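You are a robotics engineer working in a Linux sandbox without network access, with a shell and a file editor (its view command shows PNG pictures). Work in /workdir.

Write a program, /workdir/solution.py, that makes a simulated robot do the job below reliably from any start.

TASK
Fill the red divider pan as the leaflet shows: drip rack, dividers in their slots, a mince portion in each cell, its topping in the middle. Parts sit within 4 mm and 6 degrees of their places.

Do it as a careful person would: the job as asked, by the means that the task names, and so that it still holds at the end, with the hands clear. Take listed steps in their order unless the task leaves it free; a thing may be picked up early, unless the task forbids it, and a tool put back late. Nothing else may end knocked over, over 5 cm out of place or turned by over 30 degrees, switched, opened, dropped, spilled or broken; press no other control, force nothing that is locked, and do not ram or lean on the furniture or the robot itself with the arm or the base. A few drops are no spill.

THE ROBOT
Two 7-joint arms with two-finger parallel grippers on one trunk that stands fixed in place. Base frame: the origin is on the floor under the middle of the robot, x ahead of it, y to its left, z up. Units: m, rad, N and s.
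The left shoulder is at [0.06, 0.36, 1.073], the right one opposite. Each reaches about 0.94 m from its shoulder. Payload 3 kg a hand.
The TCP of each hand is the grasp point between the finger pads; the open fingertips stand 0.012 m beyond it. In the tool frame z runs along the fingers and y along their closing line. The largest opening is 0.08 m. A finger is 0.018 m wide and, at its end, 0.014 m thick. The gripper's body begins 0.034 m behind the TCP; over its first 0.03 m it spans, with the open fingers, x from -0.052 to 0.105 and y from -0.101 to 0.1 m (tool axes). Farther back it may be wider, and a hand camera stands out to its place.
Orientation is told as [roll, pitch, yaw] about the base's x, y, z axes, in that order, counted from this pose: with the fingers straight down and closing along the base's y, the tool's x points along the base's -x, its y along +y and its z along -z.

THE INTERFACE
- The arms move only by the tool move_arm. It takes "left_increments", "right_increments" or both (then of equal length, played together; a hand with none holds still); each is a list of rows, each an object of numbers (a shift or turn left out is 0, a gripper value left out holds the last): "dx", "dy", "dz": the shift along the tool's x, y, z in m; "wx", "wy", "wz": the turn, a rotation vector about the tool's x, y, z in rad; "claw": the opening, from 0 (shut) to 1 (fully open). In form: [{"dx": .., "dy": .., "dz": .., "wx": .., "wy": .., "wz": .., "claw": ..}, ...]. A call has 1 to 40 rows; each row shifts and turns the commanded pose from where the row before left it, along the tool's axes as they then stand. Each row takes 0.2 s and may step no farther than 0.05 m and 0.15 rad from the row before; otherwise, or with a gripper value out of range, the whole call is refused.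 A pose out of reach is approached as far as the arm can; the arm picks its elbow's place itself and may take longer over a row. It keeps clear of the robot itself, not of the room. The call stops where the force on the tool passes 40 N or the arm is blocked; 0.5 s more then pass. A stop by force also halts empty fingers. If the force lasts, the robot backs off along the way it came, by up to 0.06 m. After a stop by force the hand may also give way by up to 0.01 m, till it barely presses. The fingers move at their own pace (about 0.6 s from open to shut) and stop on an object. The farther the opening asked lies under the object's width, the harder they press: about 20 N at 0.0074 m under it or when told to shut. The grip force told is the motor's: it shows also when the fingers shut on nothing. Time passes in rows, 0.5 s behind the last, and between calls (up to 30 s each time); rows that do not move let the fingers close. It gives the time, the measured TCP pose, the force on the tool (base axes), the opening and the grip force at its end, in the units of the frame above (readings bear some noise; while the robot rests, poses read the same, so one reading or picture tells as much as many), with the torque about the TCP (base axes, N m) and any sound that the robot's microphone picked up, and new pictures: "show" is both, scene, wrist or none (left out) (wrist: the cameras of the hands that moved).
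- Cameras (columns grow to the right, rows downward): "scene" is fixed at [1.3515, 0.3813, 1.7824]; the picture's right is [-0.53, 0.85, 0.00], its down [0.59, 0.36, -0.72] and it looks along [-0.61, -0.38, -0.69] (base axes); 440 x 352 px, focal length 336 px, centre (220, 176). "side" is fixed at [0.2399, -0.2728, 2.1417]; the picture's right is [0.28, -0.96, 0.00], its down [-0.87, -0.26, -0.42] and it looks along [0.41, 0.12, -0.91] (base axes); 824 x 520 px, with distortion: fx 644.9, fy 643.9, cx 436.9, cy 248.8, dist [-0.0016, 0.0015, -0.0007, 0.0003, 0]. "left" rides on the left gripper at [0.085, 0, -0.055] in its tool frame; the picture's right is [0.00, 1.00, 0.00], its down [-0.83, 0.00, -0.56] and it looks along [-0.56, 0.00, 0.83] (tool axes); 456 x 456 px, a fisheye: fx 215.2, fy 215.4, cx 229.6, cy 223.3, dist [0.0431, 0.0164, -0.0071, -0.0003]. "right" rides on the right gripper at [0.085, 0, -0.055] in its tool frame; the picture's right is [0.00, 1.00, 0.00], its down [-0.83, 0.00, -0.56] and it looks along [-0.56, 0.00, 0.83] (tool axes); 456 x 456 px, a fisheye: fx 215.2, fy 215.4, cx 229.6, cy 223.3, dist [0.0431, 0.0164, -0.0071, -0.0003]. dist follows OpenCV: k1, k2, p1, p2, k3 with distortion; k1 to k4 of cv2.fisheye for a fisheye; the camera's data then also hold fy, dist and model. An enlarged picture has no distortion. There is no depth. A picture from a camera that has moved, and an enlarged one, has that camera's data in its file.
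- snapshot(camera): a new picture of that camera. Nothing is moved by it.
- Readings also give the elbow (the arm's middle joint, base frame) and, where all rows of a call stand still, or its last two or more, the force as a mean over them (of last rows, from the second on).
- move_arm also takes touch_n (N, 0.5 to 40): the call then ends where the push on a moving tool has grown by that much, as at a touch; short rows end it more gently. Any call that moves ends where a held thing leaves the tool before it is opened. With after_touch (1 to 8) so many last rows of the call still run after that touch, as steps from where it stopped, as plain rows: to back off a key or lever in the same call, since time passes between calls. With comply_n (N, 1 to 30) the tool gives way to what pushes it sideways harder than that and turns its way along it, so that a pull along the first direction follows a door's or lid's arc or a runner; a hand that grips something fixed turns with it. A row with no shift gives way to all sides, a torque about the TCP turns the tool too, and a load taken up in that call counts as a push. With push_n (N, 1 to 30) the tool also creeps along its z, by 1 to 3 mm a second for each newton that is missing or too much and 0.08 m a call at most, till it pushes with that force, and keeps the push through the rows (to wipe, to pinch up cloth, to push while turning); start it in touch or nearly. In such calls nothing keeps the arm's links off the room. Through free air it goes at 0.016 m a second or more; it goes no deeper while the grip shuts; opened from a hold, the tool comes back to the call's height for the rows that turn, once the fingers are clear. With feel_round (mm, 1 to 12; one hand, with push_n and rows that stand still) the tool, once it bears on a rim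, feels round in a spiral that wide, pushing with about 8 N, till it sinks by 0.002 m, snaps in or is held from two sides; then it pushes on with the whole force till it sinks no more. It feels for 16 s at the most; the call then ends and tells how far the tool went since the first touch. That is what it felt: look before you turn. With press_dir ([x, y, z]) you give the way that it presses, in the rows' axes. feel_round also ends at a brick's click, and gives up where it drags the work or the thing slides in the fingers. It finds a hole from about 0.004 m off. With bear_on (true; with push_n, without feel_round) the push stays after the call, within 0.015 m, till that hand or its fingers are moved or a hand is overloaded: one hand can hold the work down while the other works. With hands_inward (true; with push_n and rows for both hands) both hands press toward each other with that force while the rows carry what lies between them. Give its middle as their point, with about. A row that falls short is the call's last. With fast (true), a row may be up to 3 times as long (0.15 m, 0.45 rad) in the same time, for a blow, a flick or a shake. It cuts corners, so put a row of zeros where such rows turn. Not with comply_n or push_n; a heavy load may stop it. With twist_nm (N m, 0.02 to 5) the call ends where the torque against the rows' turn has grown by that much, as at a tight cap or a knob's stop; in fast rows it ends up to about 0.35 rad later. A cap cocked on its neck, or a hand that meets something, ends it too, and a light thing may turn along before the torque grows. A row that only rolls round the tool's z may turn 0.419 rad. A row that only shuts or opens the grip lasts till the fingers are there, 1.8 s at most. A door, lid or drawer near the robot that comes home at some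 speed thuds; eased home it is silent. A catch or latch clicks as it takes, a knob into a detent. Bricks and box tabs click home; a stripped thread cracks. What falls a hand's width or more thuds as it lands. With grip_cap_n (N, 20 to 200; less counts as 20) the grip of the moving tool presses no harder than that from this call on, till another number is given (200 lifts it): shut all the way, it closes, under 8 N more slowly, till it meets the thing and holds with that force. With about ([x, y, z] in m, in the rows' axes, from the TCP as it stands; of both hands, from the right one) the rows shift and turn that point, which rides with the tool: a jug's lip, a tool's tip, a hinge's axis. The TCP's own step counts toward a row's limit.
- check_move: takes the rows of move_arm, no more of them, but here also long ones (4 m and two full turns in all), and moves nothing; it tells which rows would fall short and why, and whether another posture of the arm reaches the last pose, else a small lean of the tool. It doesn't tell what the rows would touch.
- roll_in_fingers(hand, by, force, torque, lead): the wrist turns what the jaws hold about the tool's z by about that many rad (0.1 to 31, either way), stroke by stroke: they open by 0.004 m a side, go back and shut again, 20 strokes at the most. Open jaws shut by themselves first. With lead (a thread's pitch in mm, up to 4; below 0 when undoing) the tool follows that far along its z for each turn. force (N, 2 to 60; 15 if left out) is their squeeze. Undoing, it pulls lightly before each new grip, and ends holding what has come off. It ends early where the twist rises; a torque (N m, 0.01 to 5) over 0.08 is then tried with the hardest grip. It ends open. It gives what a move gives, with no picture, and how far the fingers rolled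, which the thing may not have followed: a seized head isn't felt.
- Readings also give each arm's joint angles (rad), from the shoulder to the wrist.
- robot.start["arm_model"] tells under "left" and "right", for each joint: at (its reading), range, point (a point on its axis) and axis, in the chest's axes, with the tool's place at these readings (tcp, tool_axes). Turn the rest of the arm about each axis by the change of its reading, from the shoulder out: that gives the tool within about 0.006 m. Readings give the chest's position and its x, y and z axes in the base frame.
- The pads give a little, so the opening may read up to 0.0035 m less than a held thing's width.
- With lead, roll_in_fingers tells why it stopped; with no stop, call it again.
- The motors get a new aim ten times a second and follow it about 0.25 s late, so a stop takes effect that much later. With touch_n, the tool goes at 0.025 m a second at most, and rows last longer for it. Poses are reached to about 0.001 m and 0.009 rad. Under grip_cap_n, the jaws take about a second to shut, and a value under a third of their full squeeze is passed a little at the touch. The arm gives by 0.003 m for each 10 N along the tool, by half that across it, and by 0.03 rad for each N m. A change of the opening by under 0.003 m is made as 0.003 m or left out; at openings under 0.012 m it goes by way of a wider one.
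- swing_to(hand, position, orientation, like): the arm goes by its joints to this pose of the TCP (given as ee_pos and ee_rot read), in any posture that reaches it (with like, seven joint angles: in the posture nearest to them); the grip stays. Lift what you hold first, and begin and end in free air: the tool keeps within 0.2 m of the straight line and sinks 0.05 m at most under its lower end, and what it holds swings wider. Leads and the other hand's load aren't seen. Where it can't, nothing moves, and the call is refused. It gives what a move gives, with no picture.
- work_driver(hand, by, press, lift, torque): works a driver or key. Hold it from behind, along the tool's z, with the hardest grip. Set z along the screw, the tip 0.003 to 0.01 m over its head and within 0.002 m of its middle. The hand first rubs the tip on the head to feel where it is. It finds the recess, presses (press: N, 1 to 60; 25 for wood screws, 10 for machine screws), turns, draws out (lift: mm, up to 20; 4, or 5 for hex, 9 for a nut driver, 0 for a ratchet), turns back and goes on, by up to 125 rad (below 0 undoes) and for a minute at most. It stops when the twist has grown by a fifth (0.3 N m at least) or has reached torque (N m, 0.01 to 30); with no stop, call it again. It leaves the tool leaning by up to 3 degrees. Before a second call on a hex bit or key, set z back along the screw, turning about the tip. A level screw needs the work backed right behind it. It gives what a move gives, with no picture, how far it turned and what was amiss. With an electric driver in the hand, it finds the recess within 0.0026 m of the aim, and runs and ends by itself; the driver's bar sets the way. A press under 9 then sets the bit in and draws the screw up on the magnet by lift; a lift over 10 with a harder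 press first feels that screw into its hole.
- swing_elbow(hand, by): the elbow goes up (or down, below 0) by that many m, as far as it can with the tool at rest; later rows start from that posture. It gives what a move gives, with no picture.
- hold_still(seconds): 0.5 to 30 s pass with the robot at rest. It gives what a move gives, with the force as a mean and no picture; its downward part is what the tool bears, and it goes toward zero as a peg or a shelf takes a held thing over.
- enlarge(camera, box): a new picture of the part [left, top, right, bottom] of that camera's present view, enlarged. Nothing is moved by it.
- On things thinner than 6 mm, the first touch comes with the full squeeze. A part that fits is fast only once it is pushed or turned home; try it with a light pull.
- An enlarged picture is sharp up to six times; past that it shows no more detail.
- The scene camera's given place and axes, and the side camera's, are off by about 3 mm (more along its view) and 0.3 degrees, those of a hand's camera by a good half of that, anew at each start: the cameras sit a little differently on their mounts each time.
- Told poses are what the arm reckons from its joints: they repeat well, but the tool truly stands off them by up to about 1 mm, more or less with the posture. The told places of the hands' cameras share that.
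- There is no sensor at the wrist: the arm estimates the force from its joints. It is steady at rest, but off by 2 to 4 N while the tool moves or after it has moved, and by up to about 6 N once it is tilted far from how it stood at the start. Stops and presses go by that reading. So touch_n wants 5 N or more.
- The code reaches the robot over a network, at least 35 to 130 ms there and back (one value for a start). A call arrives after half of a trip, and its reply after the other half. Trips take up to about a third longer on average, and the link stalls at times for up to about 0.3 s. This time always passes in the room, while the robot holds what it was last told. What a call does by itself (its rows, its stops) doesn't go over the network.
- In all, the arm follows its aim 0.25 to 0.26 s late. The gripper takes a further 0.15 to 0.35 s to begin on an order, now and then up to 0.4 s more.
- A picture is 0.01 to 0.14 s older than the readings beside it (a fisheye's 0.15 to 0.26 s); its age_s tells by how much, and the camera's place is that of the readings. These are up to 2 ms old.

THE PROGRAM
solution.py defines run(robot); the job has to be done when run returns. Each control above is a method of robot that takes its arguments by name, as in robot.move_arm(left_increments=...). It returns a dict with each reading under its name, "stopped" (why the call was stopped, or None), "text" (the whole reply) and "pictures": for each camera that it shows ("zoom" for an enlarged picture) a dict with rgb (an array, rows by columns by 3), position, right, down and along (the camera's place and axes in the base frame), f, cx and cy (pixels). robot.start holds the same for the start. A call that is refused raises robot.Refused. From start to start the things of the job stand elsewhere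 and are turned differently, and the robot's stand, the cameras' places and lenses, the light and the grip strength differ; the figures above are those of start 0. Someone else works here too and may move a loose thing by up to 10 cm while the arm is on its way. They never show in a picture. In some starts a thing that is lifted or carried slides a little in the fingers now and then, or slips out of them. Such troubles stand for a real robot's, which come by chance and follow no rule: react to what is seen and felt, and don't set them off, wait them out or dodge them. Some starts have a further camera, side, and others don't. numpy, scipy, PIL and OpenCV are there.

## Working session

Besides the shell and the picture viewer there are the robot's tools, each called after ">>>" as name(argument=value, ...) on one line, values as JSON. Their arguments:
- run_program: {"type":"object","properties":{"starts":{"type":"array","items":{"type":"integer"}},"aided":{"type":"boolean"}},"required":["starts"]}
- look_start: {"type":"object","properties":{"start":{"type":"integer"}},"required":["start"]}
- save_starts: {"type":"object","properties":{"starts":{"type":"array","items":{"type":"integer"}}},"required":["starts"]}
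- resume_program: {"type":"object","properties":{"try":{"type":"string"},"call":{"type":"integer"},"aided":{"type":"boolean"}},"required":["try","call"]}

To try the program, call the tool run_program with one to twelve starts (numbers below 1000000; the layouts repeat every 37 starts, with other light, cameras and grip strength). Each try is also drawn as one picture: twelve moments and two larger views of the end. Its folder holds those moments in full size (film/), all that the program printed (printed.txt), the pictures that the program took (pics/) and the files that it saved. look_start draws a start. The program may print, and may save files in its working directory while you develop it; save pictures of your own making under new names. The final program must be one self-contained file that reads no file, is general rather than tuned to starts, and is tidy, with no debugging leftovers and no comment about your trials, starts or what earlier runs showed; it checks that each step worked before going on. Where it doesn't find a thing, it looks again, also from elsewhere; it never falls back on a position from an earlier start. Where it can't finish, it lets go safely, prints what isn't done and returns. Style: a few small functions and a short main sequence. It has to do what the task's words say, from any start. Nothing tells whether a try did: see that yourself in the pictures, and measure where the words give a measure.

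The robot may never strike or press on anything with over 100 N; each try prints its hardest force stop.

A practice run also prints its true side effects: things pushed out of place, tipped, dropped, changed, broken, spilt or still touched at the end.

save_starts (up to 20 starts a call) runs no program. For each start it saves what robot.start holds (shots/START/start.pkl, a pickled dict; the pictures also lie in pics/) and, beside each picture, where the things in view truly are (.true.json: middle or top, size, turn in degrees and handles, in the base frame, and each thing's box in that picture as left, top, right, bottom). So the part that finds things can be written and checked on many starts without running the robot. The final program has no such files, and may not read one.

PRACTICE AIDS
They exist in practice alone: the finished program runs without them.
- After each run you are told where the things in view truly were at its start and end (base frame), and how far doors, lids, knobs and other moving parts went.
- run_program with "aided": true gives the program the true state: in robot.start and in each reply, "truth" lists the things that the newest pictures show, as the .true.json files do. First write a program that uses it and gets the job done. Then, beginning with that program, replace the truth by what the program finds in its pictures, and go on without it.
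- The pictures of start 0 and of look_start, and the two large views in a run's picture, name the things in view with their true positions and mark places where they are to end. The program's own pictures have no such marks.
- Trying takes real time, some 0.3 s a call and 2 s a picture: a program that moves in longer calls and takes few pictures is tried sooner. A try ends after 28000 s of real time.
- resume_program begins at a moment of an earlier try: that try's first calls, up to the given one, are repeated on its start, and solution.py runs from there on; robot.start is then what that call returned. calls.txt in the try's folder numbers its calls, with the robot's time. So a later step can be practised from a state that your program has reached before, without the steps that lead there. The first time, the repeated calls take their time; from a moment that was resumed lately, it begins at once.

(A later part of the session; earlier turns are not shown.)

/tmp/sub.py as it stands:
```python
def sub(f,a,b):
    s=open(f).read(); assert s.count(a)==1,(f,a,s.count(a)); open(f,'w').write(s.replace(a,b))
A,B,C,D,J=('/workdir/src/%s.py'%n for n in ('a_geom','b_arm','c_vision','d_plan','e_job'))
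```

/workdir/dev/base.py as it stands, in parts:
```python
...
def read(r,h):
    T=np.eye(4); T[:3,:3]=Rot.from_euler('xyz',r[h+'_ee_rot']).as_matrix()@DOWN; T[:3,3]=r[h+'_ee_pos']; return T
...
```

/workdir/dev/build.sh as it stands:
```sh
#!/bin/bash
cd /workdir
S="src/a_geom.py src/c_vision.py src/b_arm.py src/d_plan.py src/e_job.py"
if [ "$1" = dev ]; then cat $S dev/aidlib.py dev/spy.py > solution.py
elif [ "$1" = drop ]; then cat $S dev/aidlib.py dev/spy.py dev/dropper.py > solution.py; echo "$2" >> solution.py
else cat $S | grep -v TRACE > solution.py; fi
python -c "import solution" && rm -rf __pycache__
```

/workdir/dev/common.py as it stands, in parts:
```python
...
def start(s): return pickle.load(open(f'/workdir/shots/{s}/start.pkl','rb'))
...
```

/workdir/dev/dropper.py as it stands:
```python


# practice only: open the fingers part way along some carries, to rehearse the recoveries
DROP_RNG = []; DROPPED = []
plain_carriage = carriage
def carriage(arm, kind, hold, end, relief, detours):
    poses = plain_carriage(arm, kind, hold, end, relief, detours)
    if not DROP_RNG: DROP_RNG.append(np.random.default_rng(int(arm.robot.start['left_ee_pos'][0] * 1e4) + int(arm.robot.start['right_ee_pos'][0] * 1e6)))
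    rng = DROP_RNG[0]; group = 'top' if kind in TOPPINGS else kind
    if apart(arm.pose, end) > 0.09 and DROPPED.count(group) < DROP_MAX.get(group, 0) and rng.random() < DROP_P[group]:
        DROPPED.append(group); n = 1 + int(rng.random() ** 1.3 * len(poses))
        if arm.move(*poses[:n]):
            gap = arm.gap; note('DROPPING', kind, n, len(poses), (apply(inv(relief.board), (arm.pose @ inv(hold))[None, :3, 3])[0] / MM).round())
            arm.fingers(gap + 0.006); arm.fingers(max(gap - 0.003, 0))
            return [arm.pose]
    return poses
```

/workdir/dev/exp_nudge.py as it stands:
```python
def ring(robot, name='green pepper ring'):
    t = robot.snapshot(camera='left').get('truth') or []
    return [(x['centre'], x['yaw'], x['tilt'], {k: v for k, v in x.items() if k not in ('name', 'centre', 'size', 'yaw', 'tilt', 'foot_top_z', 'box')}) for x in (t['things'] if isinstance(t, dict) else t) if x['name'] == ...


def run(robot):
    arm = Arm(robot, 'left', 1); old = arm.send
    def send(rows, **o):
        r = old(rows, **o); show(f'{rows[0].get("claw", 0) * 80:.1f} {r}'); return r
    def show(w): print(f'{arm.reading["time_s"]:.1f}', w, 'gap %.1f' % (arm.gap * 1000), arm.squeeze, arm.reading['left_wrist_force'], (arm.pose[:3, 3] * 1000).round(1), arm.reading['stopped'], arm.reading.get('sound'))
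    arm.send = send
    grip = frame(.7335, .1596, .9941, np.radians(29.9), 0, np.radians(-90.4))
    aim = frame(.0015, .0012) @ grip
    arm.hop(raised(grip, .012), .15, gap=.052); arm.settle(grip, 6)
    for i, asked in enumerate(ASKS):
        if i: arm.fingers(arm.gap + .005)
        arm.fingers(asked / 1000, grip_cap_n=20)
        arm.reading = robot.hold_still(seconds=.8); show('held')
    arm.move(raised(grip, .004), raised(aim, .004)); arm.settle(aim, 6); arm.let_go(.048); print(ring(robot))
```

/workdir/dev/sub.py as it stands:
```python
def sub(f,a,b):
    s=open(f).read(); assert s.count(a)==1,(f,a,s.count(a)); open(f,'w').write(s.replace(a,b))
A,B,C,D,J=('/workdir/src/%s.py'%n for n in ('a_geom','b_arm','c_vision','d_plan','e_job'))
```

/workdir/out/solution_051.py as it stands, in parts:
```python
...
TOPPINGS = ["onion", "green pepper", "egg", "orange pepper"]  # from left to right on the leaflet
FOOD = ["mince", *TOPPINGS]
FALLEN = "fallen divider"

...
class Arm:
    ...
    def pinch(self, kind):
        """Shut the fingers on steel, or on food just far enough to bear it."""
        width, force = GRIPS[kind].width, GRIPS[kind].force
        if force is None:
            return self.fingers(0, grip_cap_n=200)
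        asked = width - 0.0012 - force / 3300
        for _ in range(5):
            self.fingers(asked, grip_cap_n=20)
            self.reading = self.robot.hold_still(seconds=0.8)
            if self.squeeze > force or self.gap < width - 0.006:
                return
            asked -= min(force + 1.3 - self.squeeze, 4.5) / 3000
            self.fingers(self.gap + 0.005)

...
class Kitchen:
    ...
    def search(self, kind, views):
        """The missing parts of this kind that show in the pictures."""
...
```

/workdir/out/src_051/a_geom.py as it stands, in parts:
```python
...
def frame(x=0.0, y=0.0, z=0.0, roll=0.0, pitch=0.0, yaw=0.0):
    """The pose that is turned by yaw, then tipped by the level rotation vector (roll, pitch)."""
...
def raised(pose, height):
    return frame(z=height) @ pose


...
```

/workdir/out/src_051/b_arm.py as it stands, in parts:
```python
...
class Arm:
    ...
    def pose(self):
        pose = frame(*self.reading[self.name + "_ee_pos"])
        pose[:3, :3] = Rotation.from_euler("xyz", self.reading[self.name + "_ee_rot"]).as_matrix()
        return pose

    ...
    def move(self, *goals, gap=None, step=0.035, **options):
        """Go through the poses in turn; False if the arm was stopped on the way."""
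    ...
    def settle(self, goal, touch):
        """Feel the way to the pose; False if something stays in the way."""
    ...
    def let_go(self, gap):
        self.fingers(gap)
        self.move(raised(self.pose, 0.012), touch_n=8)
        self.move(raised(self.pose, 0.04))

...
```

>>> resume_program(try="053_start146", call=247, aided=true)

```text
start 146: the program ran to its end; ended at 654 s after 19 calls; force stops 0; side effects: none; picture: runs/056_start146/film.png
truly, at the start (base frame, m): red divider pan middle [0.74, 0.135, 0.953], turned -90.0 degrees; drip rack middle [0.765, 0.41, 0.964], turned -90.0 degrees; pan divider middle [0.673, 0.465, 0.946], turned -90.0 degrees; pan divider middle [0.673, 0.33, 0.946], turned -90.0 degrees; pan divider middle [0.63, 0.4, 0.946], turned -90.0 degrees; mince portion middle [0.765, -0.052, 0.943], turned -88.0 degrees; onion slice middle [0.629, -0.201, 0.927], turned 159.0 degrees; mince portion middle [0.765, -0.128, 0.943], turned -93.0 degrees; green pepper ring middle [0.601, 0.156, 0.926], turned 63.0 degrees; mince portion middle [0.765, -0.204, 0.943], turned -89.0 degrees; boiled egg slice middle [0.631, -0.02, 0.927], turned 171.0 degrees; mince portion middle [0.765, -0.28, 0.943], turned -91.0 degrees; orange pepper ring middle [0.633, 0.058, 0.927], turned -12.0 degrees; long yellow board middle [0.715, 0.11, 0.922], turned -90.0 degrees
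truly, at the end (base frame, m): red divider pan middle [0.735, 0.132, 0.953], turned -91.0 degrees; drip rack middle [0.735, 0.131, 0.968], turned 89.0 degrees; pan divider middle [0.736, 0.077, 0.959], turned 0.0 degrees; pan divider middle [0.737, 0.186, 0.959], turned -1.0 degrees; pan divider middle [0.736, 0.131, 0.959], turned -1.0 degrees; mince portion middle [0.734, 0.051, 0.956], turned -91.0 degrees; onion slice middle [0.736, 0.215, 0.982], turned 116.0 degrees; mince portion middle [0.735, 0.213, 0.956], turned -91.0 degrees; green pepper ring middle [0.735, 0.161, 0.982], turned -35.0 degrees; mince portion middle [0.735, 0.158, 0.956], turned -90.0 degrees; boiled egg slice middle [0.631, -0.02, 0.927], turned 171.0 degrees; mince portion middle [0.734, 0.104, 0.956], turned -91.0 degrees; orange pepper ring middle [0.633, 0.058, 0.927], turned -12.0 degrees; long yellow board middle [0.715, 0.11, 0.922], turned -90.0 degrees; loaf tin middle [1.024, 0.12, 0.948], turned -118.0 degrees; meatloaf mix middle [1.024, 0.121, 0.934]
633.9 52.0 True gap 51.9 0.0 [2.1, -1.3, 0.3] [ 733.8  160.3 1005.5] None None
635.0 0.0 True gap 51.9 0.2 [2.4, -1.4, 1.4] [733.  158.8 994.5] None None
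636.2 38.4 True gap 38.6 8.1 [2.4, -1.4, 1.4] [733.1 158.8 994.6] None None
637.6 held gap 38.4 0.0 [2.4, -1.3, 1.4] [733.1 158.8 994.6] None None
638.6 43.4 True gap 43.5 0.1 [2.3, -1.4, 1.4] [733.1 158.8 994.6] None None
639.8 37.4 True gap 38.4 0.0 [2.4, -1.4, 1.3] [733.1 158.8 994.6] None None
641.2 held gap 38.4 0.1 [2.3, -1.5, 1.3] [733.1 158.8 994.6] None None
642.2 43.4 True gap 43.5 0.0 [2.3, -1.4, 1.3] [733.  158.8 994.6] None None
643.2 36.5 True gap 38.4 0.1 [2.3, -1.5, 1.3] [733.1 158.8 994.6] None None
644.6 held gap 37.1 6.2 [2.3, -1.5, 1.4] [733.  158.8 994.6] None None
645.6 42.1 True gap 42.0 0.1 [2.4, -1.4, 1.3] [733.1 158.8 994.6] None None
647.0 35.5 True gap 36.6 9.4 [2.3, -1.5, 1.3] [733.1 158.8 994.6] None None
648.4 held gap 36.6 9.5 [2.4, -1.5, 1.3] [733.1 158.8 994.6] None None
649.4 0.0 True gap 36.6 9.9 [1.3, -1.6, -0.2] [735.  161.2 997.5] None None
650.4 0.0 True gap 36.6 9.6 [1.7, -1.2, 1.1] [735.6 161.3 994.7] None None
651.6 48.0 True gap 47.4 0.0 [2.3, -1.1, 0.4] [735.4 161.3 994.7] None None
652.7 0.0 True gap 47.4 0.2 [1.6, -1.0, 0.3] [ 735.1  160.4 1006.5] None None
653.7 0.0 True gap 47.4 0.0 [1.4, -1.6, -0.1] [ 735.3  161.2 1046.4] None None
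[([0.735, 0.161, 0.982], -35.0, 0, {})]
```

```bash
cd /workdir && python - <<'EOF'
s=open('dev/exp_nudge.py').read()
s=s.replace("""        arm.reading = robot.hold_still(seconds=.8); show('held')
""","""        for _ in range(2): arm.reading = robot.hold_still(seconds=.8); show('   held')
""")
open('dev/exp_nudge.py','w').write(s)
EOF
cat src/a_geom.py src/c_vision.py src/b_arm.py dev/exp_nudge.py > solution.py; echo "ASKS = 38.35, 37.42, 37.42, 37, 36.48, 36.48, 36, 35.55, 35.55, 35.55, 35.55, 35.55, 35.55" >> solution.py; python -c "import solution"
```

```text
(no output)
```

>>> resume_program(try="053_start146", call=247, aided=true)

```text
start 146: the program ran to its end; ended at 710 s after 59 calls; force stops 0; side effects: none; picture: runs/057_start146/film.png
truly, at the start (base frame, m): red divider pan middle [0.74, 0.135, 0.953], turned -90.0 degrees; drip rack middle [0.765, 0.41, 0.964], turned -90.0 degrees; pan divider middle [0.673, 0.465, 0.946], turned -90.0 degrees; pan divider middle [0.673, 0.33, 0.946], turned -90.0 degrees; pan divider middle [0.63, 0.4, 0.946], turned -90.0 degrees; mince portion middle [0.765, -0.052, 0.943], turned -88.0 degrees; onion slice middle [0.629, -0.201, 0.927], turned 159.0 degrees; mince portion middle [0.765, -0.128, 0.943], turned -93.0 degrees; green pepper ring middle [0.601, 0.156, 0.926], turned 63.0 degrees; mince portion middle [0.765, -0.204, 0.943], turned -89.0 degrees; boiled egg slice middle [0.631, -0.02, 0.927], turned 171.0 degrees; mince portion middle [0.765, -0.28, 0.943], turned -91.0 degrees; orange pepper ring middle [0.633, 0.058, 0.927], turned -12.0 degrees; long yellow board middle [0.715, 0.11, 0.922], turned -90.0 degrees
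truly, at the end (base frame, m): red divider pan middle [0.735, 0.132, 0.953], turned -91.0 degrees; drip rack middle [0.735, 0.131, 0.968], turned 89.0 degrees; pan divider middle [0.736, 0.077, 0.959], turned 0.0 degrees; pan divider middle [0.737, 0.186, 0.959], turned -1.0 degrees; pan divider middle [0.736, 0.131, 0.959], turned -1.0 degrees; mince portion middle [0.734, 0.051, 0.956], turned -91.0 degrees; onion slice middle [0.736, 0.215, 0.982], turned 116.0 degrees; mince portion middle [0.735, 0.213, 0.956], turned -91.0 degrees; green pepper ring middle [0.735, 0.16, 0.982], turned -35.0 degrees; mince portion middle [0.735, 0.158, 0.956], turned -90.0 degrees; boiled egg slice middle [0.631, -0.02, 0.927], turned 171.0 degrees; mince portion middle [0.734, 0.104, 0.956], turned -91.0 degrees; orange pepper ring middle [0.633, 0.058, 0.927], turned -12.0 degrees; long yellow board middle [0.715, 0.11, 0.922], turned -90.0 degrees; loaf tin middle [1.024, 0.12, 0.948], turned -118.0 degrees; meatloaf mix middle [1.024, 0.121, 0.934]
.8 0.0 [1.6, -2.1, 0.5] [733.4 159.2 994.2] None None
667.5 36.0 True gap 36.7 7.9 [1.6, -2.1, 0.5] [733.4 159.2 994.2] None None
668.9    held gap 36.7 7.6 [1.6, -2.1, 0.5] [733.4 159.3 994.2] None None
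670.3    held gap 36.7 7.8 [1.6, -2.1, 0.4] [733.4 159.2 994.2] None None
671.5 41.7 True gap 41.8 0.1 [1.7, -2.0, 0.5] [733.4 159.3 994.3] None None
672.7 35.5 True gap 36.9 7.3 [1.6, -2.0, 0.6] [733.5 159.2 994.3] None None
674.1    held gap 36.9 7.6 [1.6, -2.1, 0.8] [733.4 159.2 994.3] None None
675.5    held gap 36.9 7.3 [1.5, -2.0, 0.7] [733.4 159.2 994.3] None None
676.5 41.9 True gap 41.8 0.1 [1.6, -2.1, 0.5] [733.4 159.2 994.3] None None
677.7 35.5 True gap 36.9 7.1 [1.6, -2.1, 0.6] [733.5 159.2 994.2] None None
679.1    held gap 36.9 6.8 [1.5, -2.0, 0.6] [733.4 159.2 994.2] None None
680.5    held gap 36.9 7.2 [1.5, -2.0, 0.5] [733.4 159.2 994.2] None None
681.7 41.9 True gap 41.8 0.0 [1.5, -2.1, 0.4] [733.4 159.2 994.2] None None
683.6 35.5 True gap 36.7 8.7 [1.5, -2.1, 0.4] [733.4 159.2 994.2] None None
685.0    held gap 36.7 8.7 [1.5, -2.0, 0.5] [733.4 159.2 994.2] None None
686.4    held gap 36.7 8.4 [1.5, -2.1, 0.4] [733.4 159.2 994.2] None None
687.6 41.7 True gap 41.7 0.1 [1.5, -2.1, 0.4] [733.4 159.2 994.2] None None
689.6 35.5 True gap 36.7 8.8 [1.4, -2.1, 0.4] [733.4 159.2 994.2] None None
691.0    held gap 36.7 8.2 [1.5, -2.0, 0.4] [733.4 159.2 994.2] None None
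692.4    held gap 36.7 9.0 [1.5, -2.2, 0.5] [733.4 159.2 994.2] None None
693.5 41.7 True gap 41.7 0.0 [1.5, -2.1, 0.4] [733.4 159.2 994.2] None None
695.6 35.5 True gap 36.7 8.8 [1.6, -1.6, 2.9] [733.5 159.2 994.2] None None
697.0    held gap 36.7 9.2 [1.6, -1.8, 3.0] [733.4 159.2 994.2] None None
698.4    held gap 36.7 9.5 [1.5, -1.7, 3.1] [733.4 159.1 994.2] None None
699.6 41.7 True gap 41.7 0.0 [1.5, -1.7, 0.5] [733.2 159.4 993.4] None None
701.6 35.5 True gap 37.1 7.3 [1.5, -1.8, 0.4] [733.2 159.4 993.5] None None
703.0    held gap 36.7 7.7 [1.6, -1.7, 0.4] [733.2 159.4 993.5] None None
704.4    held gap 36.7 7.1 [1.5, -1.7, 0.5] [733.2 159.4 993.5] None None
705.4 0.0 True gap 36.7 7.3 [1.9, -2.0, 0.6] [734.9 160.9 998.5] None None
706.2 0.0 True gap 36.7 7.6 [1.6, -1.3, 1.1] [734.9 160.8 993.8] None None
707.2 48.0 True gap 47.8 0.1 [0.9, -1.4, 0.7] [735.2 160.6 994. ] None None
708.5 0.0 True gap 47.8 0.0 [1.3, -0.8, -0.3] [ 735.3  160.7 1005.7] None None
709.5 0.0 True gap 47.8 0.0 [1.2, -0.9, 0.8] [ 735.1  160.6 1045.5] None None
[([0.735, 0.16, 0.982], -35.0, 0, {})]
```

```bash
cd /workdir && cp out/solution_051.py solution.py && cut -c1-45 $(ls -d runs/*_start146 | tail -1)/printed.txt
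```

```text
633.8 52.0 True gap 51.9 0.0 [2.0, -1.3, 1.0]
634.8 0.0 True gap 51.9 0.0 [1.6, -2.2, 0.8] 
636.0 38.4 True gap 38.6 8.2 [1.9, -1.8, 1.8]
637.4    held gap 38.4 0.0 [1.6, -2.0, 0.5] [
638.8    held gap 38.4 0.1 [1.6, -2.0, 0.7] [
639.8 43.4 True gap 43.5 0.1 [1.6, -2.0, 0.6]
641.0 37.4 True gap 38.4 0.0 [1.6, -2.1, 0.6]
642.4    held gap 38.4 0.1 [1.6, -2.1, 0.5] [
643.8    held gap 38.4 0.1 [1.6, -2.0, 0.5] [
644.8 43.4 True gap 43.5 0.0 [1.6, -2.0, 0.5]
646.0 37.4 True gap 38.4 0.1 [1.6, -2.1, 0.5]
647.4    held gap 38.4 0.0 [1.7, -2.1, 0.5] [
648.8    held gap 38.4 0.0 [1.5, -2.1, 0.5] [
650.0 43.4 True gap 43.5 0.0 [1.6, -2.1, 0.6]
651.2 37.0 True gap 38.4 0.1 [1.6, -2.1, 0.5]
652.6    held gap 38.4 0.0 [1.5, -2.1, 0.5] [
654.0    held gap 38.4 0.1 [1.6, -2.1, 0.5] [
655.2 43.4 True gap 43.5 0.0 [1.6, -2.1, 0.5]
657.1 36.5 True gap 37.1 6.3 [1.6, -2.1, 0.5]
658.5    held gap 37.1 6.4 [1.6, -2.1, 0.5] [
659.9    held gap 37.1 6.2 [1.6, -2.1, 0.5] [
660.9 42.1 True gap 42.0 0.1 [1.5, -2.0, 0.4]
662.3 36.5 True gap 36.9 7.2 [1.5, -2.1, 0.7]
663.7    held gap 36.9 7.0 [1.6, -2.1, 0.8] [
665.1    held gap 36.9 7.7 [1.7, -2.0, 0.8] [
666.1 41.9 True gap 41.8 0.0 [1.6, -2.1, 0.5]
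667.5 36.0 True gap 36.7 7.9 [1.6, -2.1, 0.5]
668.9    held gap 36.7 7.6 [1.6, -2.1, 0.5] [
670.3    held gap 36.7 7.8 [1.6, -2.1, 0.4] [
671.5 41.7 True gap 41.8 0.1 [1.7, -2.0, 0.5]
672.7 35.5 True gap 36.9 7.3 [1.6, -2.0, 0.6]
674.1    held gap 36.9 7.6 [1.6, -2.1, 0.8] [
675.5    held gap 36.9 7.3 [1.5, -2.0, 0.7] [
676.5 41.9 True gap 41.8 0.1 [1.6, -2.1, 0.5]
677.7 35.5 True gap 36.9 7.1 [1.6, -2.1, 0.6]
679.1    held gap 36.9 6.8 [1.5, -2.0, 0.6] [
680.5    held gap 36.9 7.2 [1.5, -2.0, 0.5] [
681.7 41.9 True gap 41.8 0.0 [1.5, -2.1, 0.4]
683.6 35.5 True gap 36.7 8.7 [1.5, -2.1, 0.4]
685.0    held gap 36.7 8.7 [1.5, -2.0, 0.5] [
686.4    held gap 36.7 8.4 [1.5, -2.1, 0.4] [
687.6 41.7 True gap 41.7 0.1 [1.5, -2.1, 0.4]
689.6 35.5 True gap 36.7 8.8 [1.4, -2.1, 0.4]
691.0    held gap 36.7 8.2 [1.5, -2.0, 0.4] [
692.4    held gap 36.7 9.0 [1.5, -2.2, 0.5] [
693.5 41.7 True gap 41.7 0.0 [1.5, -2.1, 0.4]
695.6 35.5 True gap 36.7 8.8 [1.6, -1.6, 2.9]
697.0    held gap 36.7 9.2 [1.6, -1.8, 3.0] [
698.4    held gap 36.7 9.5 [1.5, -1.7, 3.1] [
699.6 41.7 True gap 41.7 0.0 [1.5, -1.7, 0.5]
701.6 35.5 True gap 37.1 7.3 [1.5, -1.8, 0.4]
703.0    held gap 36.7 7.7 [1.6, -1.7, 0.4] [
704.4    held gap 36.7 7.1 [1.5, -1.7, 0.5] [
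705.4 0.0 True gap 36.7 7.3 [1.9, -2.0, 0.6] 
706.2 0.0 True gap 36.7 7.6 [1.6, -1.3, 1.1] 
707.2 48.0 True gap 47.8 0.1 [0.9, -1.4, 0.7]
708.5 0.0 True gap 47.8 0.0 [1.3, -0.8, -0.3]
709.5 0.0 True gap 47.8 0.0 [1.2, -0.9, 0.8] 
[([0.735, 0.16, 0.982], -35.0, 0, {})]
```

```bash
cd /workdir && cat > solution.py <<'EOF'
def run(robot):
    print(robot.start["text"][:420])
    r = robot.snapshot(camera="left")
    t = r.get("truth") or []
    for thing in (t["things"] if isinstance(t, dict) else t):
        if "green" in thing["name"]: print(thing)
EOF
```

```text
(no output)
```

>>> resume_program(try="053_start146", call=260, aided=true)

```text
start 146: the program ran to its end; ended at 649 s after 1 calls; force stops 0; side effects: lp green broken; lp green is still touched; picture: runs/058_start146/film.png
truly, at the start (base frame, m): red divider pan middle [0.74, 0.135, 0.953], turned -90.0 degrees; drip rack middle [0.765, 0.41, 0.964], turned -90.0 degrees; pan divider middle [0.673, 0.465, 0.946], turned -90.0 degrees; pan divider middle [0.673, 0.33, 0.946], turned -90.0 degrees; pan divider middle [0.63, 0.4, 0.946], turned -90.0 degrees; mince portion middle [0.765, -0.052, 0.943], turned -88.0 degrees; onion slice middle [0.629, -0.201, 0.927], turned 159.0 degrees; mince portion middle [0.765, -0.128, 0.943], turned -93.0 degrees; green pepper ring middle [0.601, 0.156, 0.926], turned 63.0 degrees; mince portion middle [0.765, -0.204, 0.943], turned -89.0 degrees; boiled egg slice middle [0.631, -0.02, 0.927], turned 171.0 degrees; mince portion middle [0.765, -0.28, 0.943], turned -91.0 degrees; orange pepper ring middle [0.633, 0.058, 0.927], turned -12.0 degrees; long yellow board middle [0.715, 0.11, 0.922], turned -90.0 degrees
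truly, at the end (base frame, m): red divider pan middle [0.735, 0.132, 0.953], turned -91.0 degrees; drip rack middle [0.735, 0.131, 0.968], turned 89.0 degrees; pan divider middle [0.736, 0.077, 0.959], turned 0.0 degrees; pan divider middle [0.737, 0.186, 0.959], turned -1.0 degrees; pan divider middle [0.736, 0.131, 0.959], turned -1.0 degrees; mince portion middle [0.734, 0.051, 0.956], turned -91.0 degrees; onion slice middle [0.736, 0.215, 0.982], turned 116.0 degrees; mince portion middle [0.735, 0.213, 0.956], turned -91.0 degrees; green pepper ring middle [0.733, 0.158, 0.982], turned -35.0 degrees; mince portion middle [0.735, 0.158, 0.956], turned -90.0 degrees; boiled egg slice middle [0.631, -0.02, 0.927], turned 171.0 degrees; mince portion middle [0.734, 0.104, 0.956], turned -91.0 degrees; orange pepper ring middle [0.633, 0.058, 0.927], turned -12.0 degrees; long yellow board middle [0.715, 0.11, 0.922], turned -90.0 degrees; loaf tin middle [1.024, 0.12, 0.948], turned -118.0 degrees; meatloaf mix middle [1.024, 0.121, 0.934]
time_s: 649.3
left_ee_pos: [0.7334, 0.1592, 0.9971]
left_ee_rot: [0.003, 0.454, -1.583]
left_wrist_force: [0.7, -2.0, 1.8]
left_mean force: [0.81, -1.94, 2.05]
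left_torque: [-0.05, 0.11, 0.22]
left_finger_gap: 0.034
left_grasp_force: 29.6
left_joint angles: [0.449, 0.665, -0.068, 1.297, -0.387, 1.37, -1.079]
left_elbow: [0.297, 0.253, 1.2711]
right_ee_pos: [0.3587, -0.4793, 1.201]
right_ee_rot: [-0.002, 0.003, 0.002]
{'name': 'green pepper ring', 'centre': [0.733, 0.158, 0.982], 'size': [0.04, 0.038, 0.011], 'yaw': -35.0, 'tilt': 0, 'foot_top_z': [0.977, 0.988]}
```

```bash
cd /workdir && cp out/solution_051.py solution.py && cat $(ls -d runs/*_start146 | tail -1)/printed.txt
```

```text
time_s: 649.3
left_ee_pos: [0.7334, 0.1592, 0.9971]
left_ee_rot: [0.003, 0.454, -1.583]
left_wrist_force: [0.7, -2.0, 1.8]
left_mean force: [0.81, -1.94, 2.05]
left_torque: [-0.05, 0.11, 0.22]
left_finger_gap: 0.034
left_grasp_force: 29.6
left_joint angles: [0.449, 0.665, -0.068, 1.297, -0.387, 1.37, -1.079]
left_elbow: [0.297, 0.253, 1.2711]
right_ee_pos: [0.3587, -0.4793, 1.201]
right_ee_rot: [-0.002, 0.003, 0.002]
{'name': 'green pepper ring', 'centre': [0.733, 0.158, 0.982], 'size': [0.04, 0.038, 0.011], 'yaw': -35.0, 'tilt': 0, 'foot_top_z': [0.977, 0.988]}
```

```bash
cd /workdir && python - <<'EOF'
s=open('dev/exp_nudge.py').read()
s=s.replace("grip = frame(.7335, .1596, .9941, np.radians(29.9), 0, np.radians(-90.4))","grip = frame(.7335, .1594, Z, np.radians(LEAN), 0, np.radians(-90.4))")
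s=s.replace("for _ in range(2): arm.reading","for _ in range(1): arm.reading")
s=s.replace("""    arm.move(raised(grip, .004), raised(aim, .004)); arm.settle(aim, 6); arm.let_go(.048); print(ring(robot))""","""    arm.let_go(.048)""")
s=s.replace("arm.squeeze, arm.reading['left_wrist_force'], (arm.pose[:3, 3] * 1000).round(1), arm.reading['stopped'], arm.reading.get('sound'))","arm.squeeze, round(arm.pose[2, 3] * 1000, 1))")
open('dev/exp_nudge.py','w').write(s)
EOF
cat src/a_geom.py src/c_vision.py src/b_arm.py dev/exp_nudge.py > solution.py; echo "Z, LEAN, ASKS = .9938, 26, (0, 33, 0)" >> solution.py; python -c "import solution"
```

```text
(no output)
```

>>> resume_program(try="053_start146", call=247)

```text
start 146: the program ran to its end; ended at 649 s after 13 calls; force stops 0; side effects: none; picture: runs/059_start146/film.png
truly, at the start (base frame, m): red divider pan middle [0.74, 0.135, 0.953], turned -90.0 degrees; drip rack middle [0.765, 0.41, 0.964], turned -90.0 degrees; pan divider middle [0.673, 0.465, 0.946], turned -90.0 degrees; pan divider middle [0.673, 0.33, 0.946], turned -90.0 degrees; pan divider middle [0.63, 0.4, 0.946], turned -90.0 degrees; mince portion middle [0.765, -0.052, 0.943], turned -88.0 degrees; onion slice middle [0.629, -0.201, 0.927], turned 159.0 degrees; mince portion middle [0.765, -0.128, 0.943], turned -93.0 degrees; green pepper ring middle [0.601, 0.156, 0.926], turned 63.0 degrees; mince portion middle [0.765, -0.204, 0.943], turned -89.0 degrees; boiled egg slice middle [0.631, -0.02, 0.927], turned 171.0 degrees; mince portion middle [0.765, -0.28, 0.943], turned -91.0 degrees; orange pepper ring middle [0.633, 0.058, 0.927], turned -12.0 degrees; long yellow board middle [0.715, 0.11,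 0.922], turned -90.0 degrees
truly, at the end (base frame, m): red divider pan middle [0.735, 0.132, 0.953], turned -91.0 degrees; drip rack middle [0.735, 0.131, 0.968], turned 89.0 degrees; pan divider middle [0.736, 0.077, 0.959], turned 0.0 degrees; pan divider middle [0.737, 0.186, 0.959], turned -1.0 degrees; pan divider middle [0.736, 0.131, 0.959], turned -1.0 degrees; mince portion middle [0.734, 0.051, 0.956], turned -91.0 degrees; onion slice middle [0.736, 0.215, 0.982], turned 116.0 degrees; mince portion middle [0.735, 0.213, 0.956], turned -91.0 degrees; green pepper ring middle [0.733, 0.158, 0.982], turned -35.0 degrees; mince portion middle [0.735, 0.158, 0.956], turned -90.0 degrees; boiled egg slice middle [0.631, -0.02, 0.927], turned 171.0 degrees; mince portion middle [0.734, 0.104, 0.956], turned -91.0 degrees; orange pepper ring middle [0.633, 0.058, 0.927], turned -12.0 degrees; long yellow board middle [0.715, 0.11, 0.922], turned -90.0 degrees; loaf tin middle [1.024, 0.12, 0.948], turned -118.0 degrees; meatloaf mix middle [1.024, 0.121, 0.934]
633.8 52.0 True gap 51.9 0.0 1005.8
634.8 0.0 True gap 51.9 0.0 994.3
636.4 0.0 True gap 37.2 17.8 992.9
637.8    held gap 37.2 17.6 992.9
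639.0 42.2 True gap 42.2 0.1 993.0
640.2 33.0 True gap 37.1 18.7 993.0
641.6    held gap 37.1 18.7 992.9
642.8 42.1 True gap 42.2 0.1 993.0
644.0 0.0 True gap 37.2 17.9 993.0
645.4    held gap 37.2 17.7 993.0
646.6 48.0 True gap 48.3 0.1 993.0
647.7 0.0 True gap 48.3 0.0 1005.8
648.7 0.0 True gap 48.3 0.1 1046.2
```

```bash
cd /workdir && cat src/a_geom.py src/c_vision.py src/b_arm.py dev/exp_nudge.py > solution.py; echo "Z, LEAN, ASKS = .9971, 26, (0, 0, 0, 0, 0, 0)" >> solution.py; python -c "import solution"; grep -h " pinch " runs/04[13]*/notes.txt | awk '$4<3{print $5}' | sort -n | awk '{a[NR]=$1} END{print "steel squeeze min/median/max", a[1], a[int(NR/2)], a[NR]}'
```

```text
steel squeeze min/median/max 22.6 28.5 42.1
```

>>> resume_program(try="053_start146", call=247)

```text
start 146: the program ran to its end; ended at 661 s after 22 calls; force stops 0; side effects: none; picture: runs/060_start146/film.png
truly, at the start (base frame, m): red divider pan middle [0.74, 0.135, 0.953], turned -90.0 degrees; drip rack middle [0.765, 0.41, 0.964], turned -90.0 degrees; pan divider middle [0.673, 0.465, 0.946], turned -90.0 degrees; pan divider middle [0.673, 0.33, 0.946], turned -90.0 degrees; pan divider middle [0.63, 0.4, 0.946], turned -90.0 degrees; mince portion middle [0.765, -0.052, 0.943], turned -88.0 degrees; onion slice middle [0.629, -0.201, 0.927], turned 159.0 degrees; mince portion middle [0.765, -0.128, 0.943], turned -93.0 degrees; green pepper ring middle [0.601, 0.156, 0.926], turned 63.0 degrees; mince portion middle [0.765, -0.204, 0.943], turned -89.0 degrees; boiled egg slice middle [0.631, -0.02, 0.927], turned 171.0 degrees; mince portion middle [0.765, -0.28, 0.943], turned -91.0 degrees; orange pepper ring middle [0.633, 0.058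, 0.927], turned -12.0 degrees; long yellow board middle [0.715, 0.11, 0.922], turned -90.0 degrees
truly, at the end (base frame, m): red divider pan middle [0.735, 0.132, 0.953], turned -91.0 degrees; drip rack middle [0.735, 0.131, 0.968], turned 89.0 degrees; pan divider middle [0.736, 0.077, 0.959], turned 0.0 degrees; pan divider middle [0.737, 0.186, 0.959], turned -1.0 degrees; pan divider middle [0.736, 0.131, 0.959], turned -1.0 degrees; mince portion middle [0.734, 0.051, 0.956], turned -91.0 degrees; onion slice middle [0.736, 0.215, 0.982], turned 116.0 degrees; mince portion middle [0.735, 0.213, 0.956], turned -91.0 degrees; green pepper ring middle [0.733, 0.159, 0.982], turned -36.0 degrees; mince portion middle [0.735, 0.158, 0.956], turned -90.0 degrees; boiled egg slice middle [0.631, -0.02, 0.927], turned 171.0 degrees; mince portion middle [0.734, 0.104, 0.956], turned -91.0 degrees; orange pepper ring middle [0.633, 0.058, 0.927], turned -12.0 degrees; long yellow board middle [0.715, 0.11, 0.922], turned -90.0 degrees; loaf tin middle [1.024, 0.12, 0.948], turned -118.0 degrees; meatloaf mix middle [1.024, 0.121, 0.934]
633.8 52.0 True gap 51.9 0.0 1009.3
634.9 0.0 True gap 51.9 0.0 997.0
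636.5 0.0 True gap 37.1 17.1 996.8
637.9    held gap 37.1 17.2 996.8
639.1 42.1 True gap 42.0 0.1 996.8
640.3 0.0 True gap 36.9 18.0 996.8
641.7    held gap 36.9 18.4 996.8
642.9 41.9 True gap 41.8 0.0 996.8
644.1 0.0 True gap 37.1 17.0 996.8
645.5    held gap 36.7 20.1 996.8
646.7 41.7 True gap 41.8 0.0 996.8
648.1 0.0 True gap 37.1 16.3 996.8
649.5    held gap 37.1 17.5 996.8
650.7 42.1 True gap 42.0 0.0 996.8
652.1 0.0 True gap 37.1 17.0 996.7
653.5    held gap 37.1 17.2 996.7
654.7 42.1 True gap 42.0 0.1 996.7
656.1 0.0 True gap 37.1 17.0 996.7
657.5    held gap 37.1 16.6 996.7
658.7 48.0 True gap 47.9 0.2 996.7
659.8 0.0 True gap 47.9 0.0 1008.1
660.8 0.0 True gap 47.9 0.1 1047.9
```

```bash
cd /workdir && cp out/solution_051.py solution.py && cat > dev/pinches2.py <<'EOF'
import glob,re,numpy as np,collections
R=collections.defaultdict(list); M=[]
for f in sorted(glob.glob('runs/0[2-5]*/notes.txt')):
    if int(f[5:8])<26: continue
    kind=None; force=None
    for l in open(f):
        w=l.split()
        if len(w)<3: continue
        if w[1]=='pre': kind=w[3]; nud=False
        if w[1]=='NUDGE': kind=w[2]; nud=True
        if w[1]=='pinch':
            force=float(w[4])
            if kind=='mince' and force>12: M.append((f[5:17],w[3],w[4]))
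        if w[1]=='LOST': force=None
        if w[1] in('PUT','BAD') and kind in('onion','green','orange') and force is not None and 'true' in l:
            e=np.array(eval(re.search(r'true (\[.*?\])',l).group(1)))
            R[nud,force>15].append(np.linalg.norm(e[:2])); force=None
for k,v in sorted(R.items()): print('nudge,firm',k,len(v),np.percentile(v,[50,75,90,100]).round(1))
print(M)
EOF
python dev/pinches2.py
```

```text
nudge,firm (False, False) 83 [ 1.2  2.   2.7 11.9]
nudge,firm (False, True) 31 [1.2 1.8 2.6 5.5]
nudge,firm (True, False) 16 [1.2 1.9 2.8 5.2]
nudge,firm (True, True) 5 [1.1 1.4 1.8 2.1]
[('032_start81/', '42.4', '27.7'), ('043_start101', '43.2', '29.4'), ('043_start105', '43.7', '26.7'), ('043_start106', '43.8', '23.0'), ('043_start97/', '43.7', '25.9'), ('043_start98/', '44.0', '22.0'), ('043_start98/', '44.1', '21.7'), ('046_start62/', '42.8', '28.7'), ('046_start62/', '43.1', '30.2'), ('050_start122', '42.3', '26.7'), ('050_start124', '42.9', '34.8')]
```

```bash
cd /workdir && python - <<'EOF'
exec(open('dev/sub.py').read())
sub(A, '''FOOD = ["mince", *TOPPINGS]
''', '''FOOD, SOFT = ["mince", *TOPPINGS], ["mince", "egg"]
''')
sub(B, '''        """Shut the fingers on steel, or on food just far enough to bear it."""''',
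       '''        """Shut the fingers on steel, with a capped force on firm food, and on soft food just far enough to bear it."""''')
sub(B, "        asked = width - 0.0012 - force / 3300\n", "        asked = width - 0.0012 - force / 3300 if kind in SOFT else 0\n")
EOF
dev/build.sh && awk 'length>120' solution.py | wc -l && diff out/solution_051.py solution.py; mkdir -p out/src_061 && cp src/*.py out/src_061/ && cp solution.py out/solution_061.py
```

```text
0
25c25
< FOOD = ["mince", *TOPPINGS]
---
> FOOD, SOFT = ["mince", *TOPPINGS], ["mince", "egg"]
513c513
<         """Shut the fingers on steel, or on food just far enough to bear it."""
---
>         """Shut the fingers on steel, with a capped force on firm food, and on soft food just far enough to bear it."""
517c517
<         asked = width - 0.0012 - force / 3300
---
>         asked = width - 0.0012 - force / 3300 if kind in SOFT else 0
```

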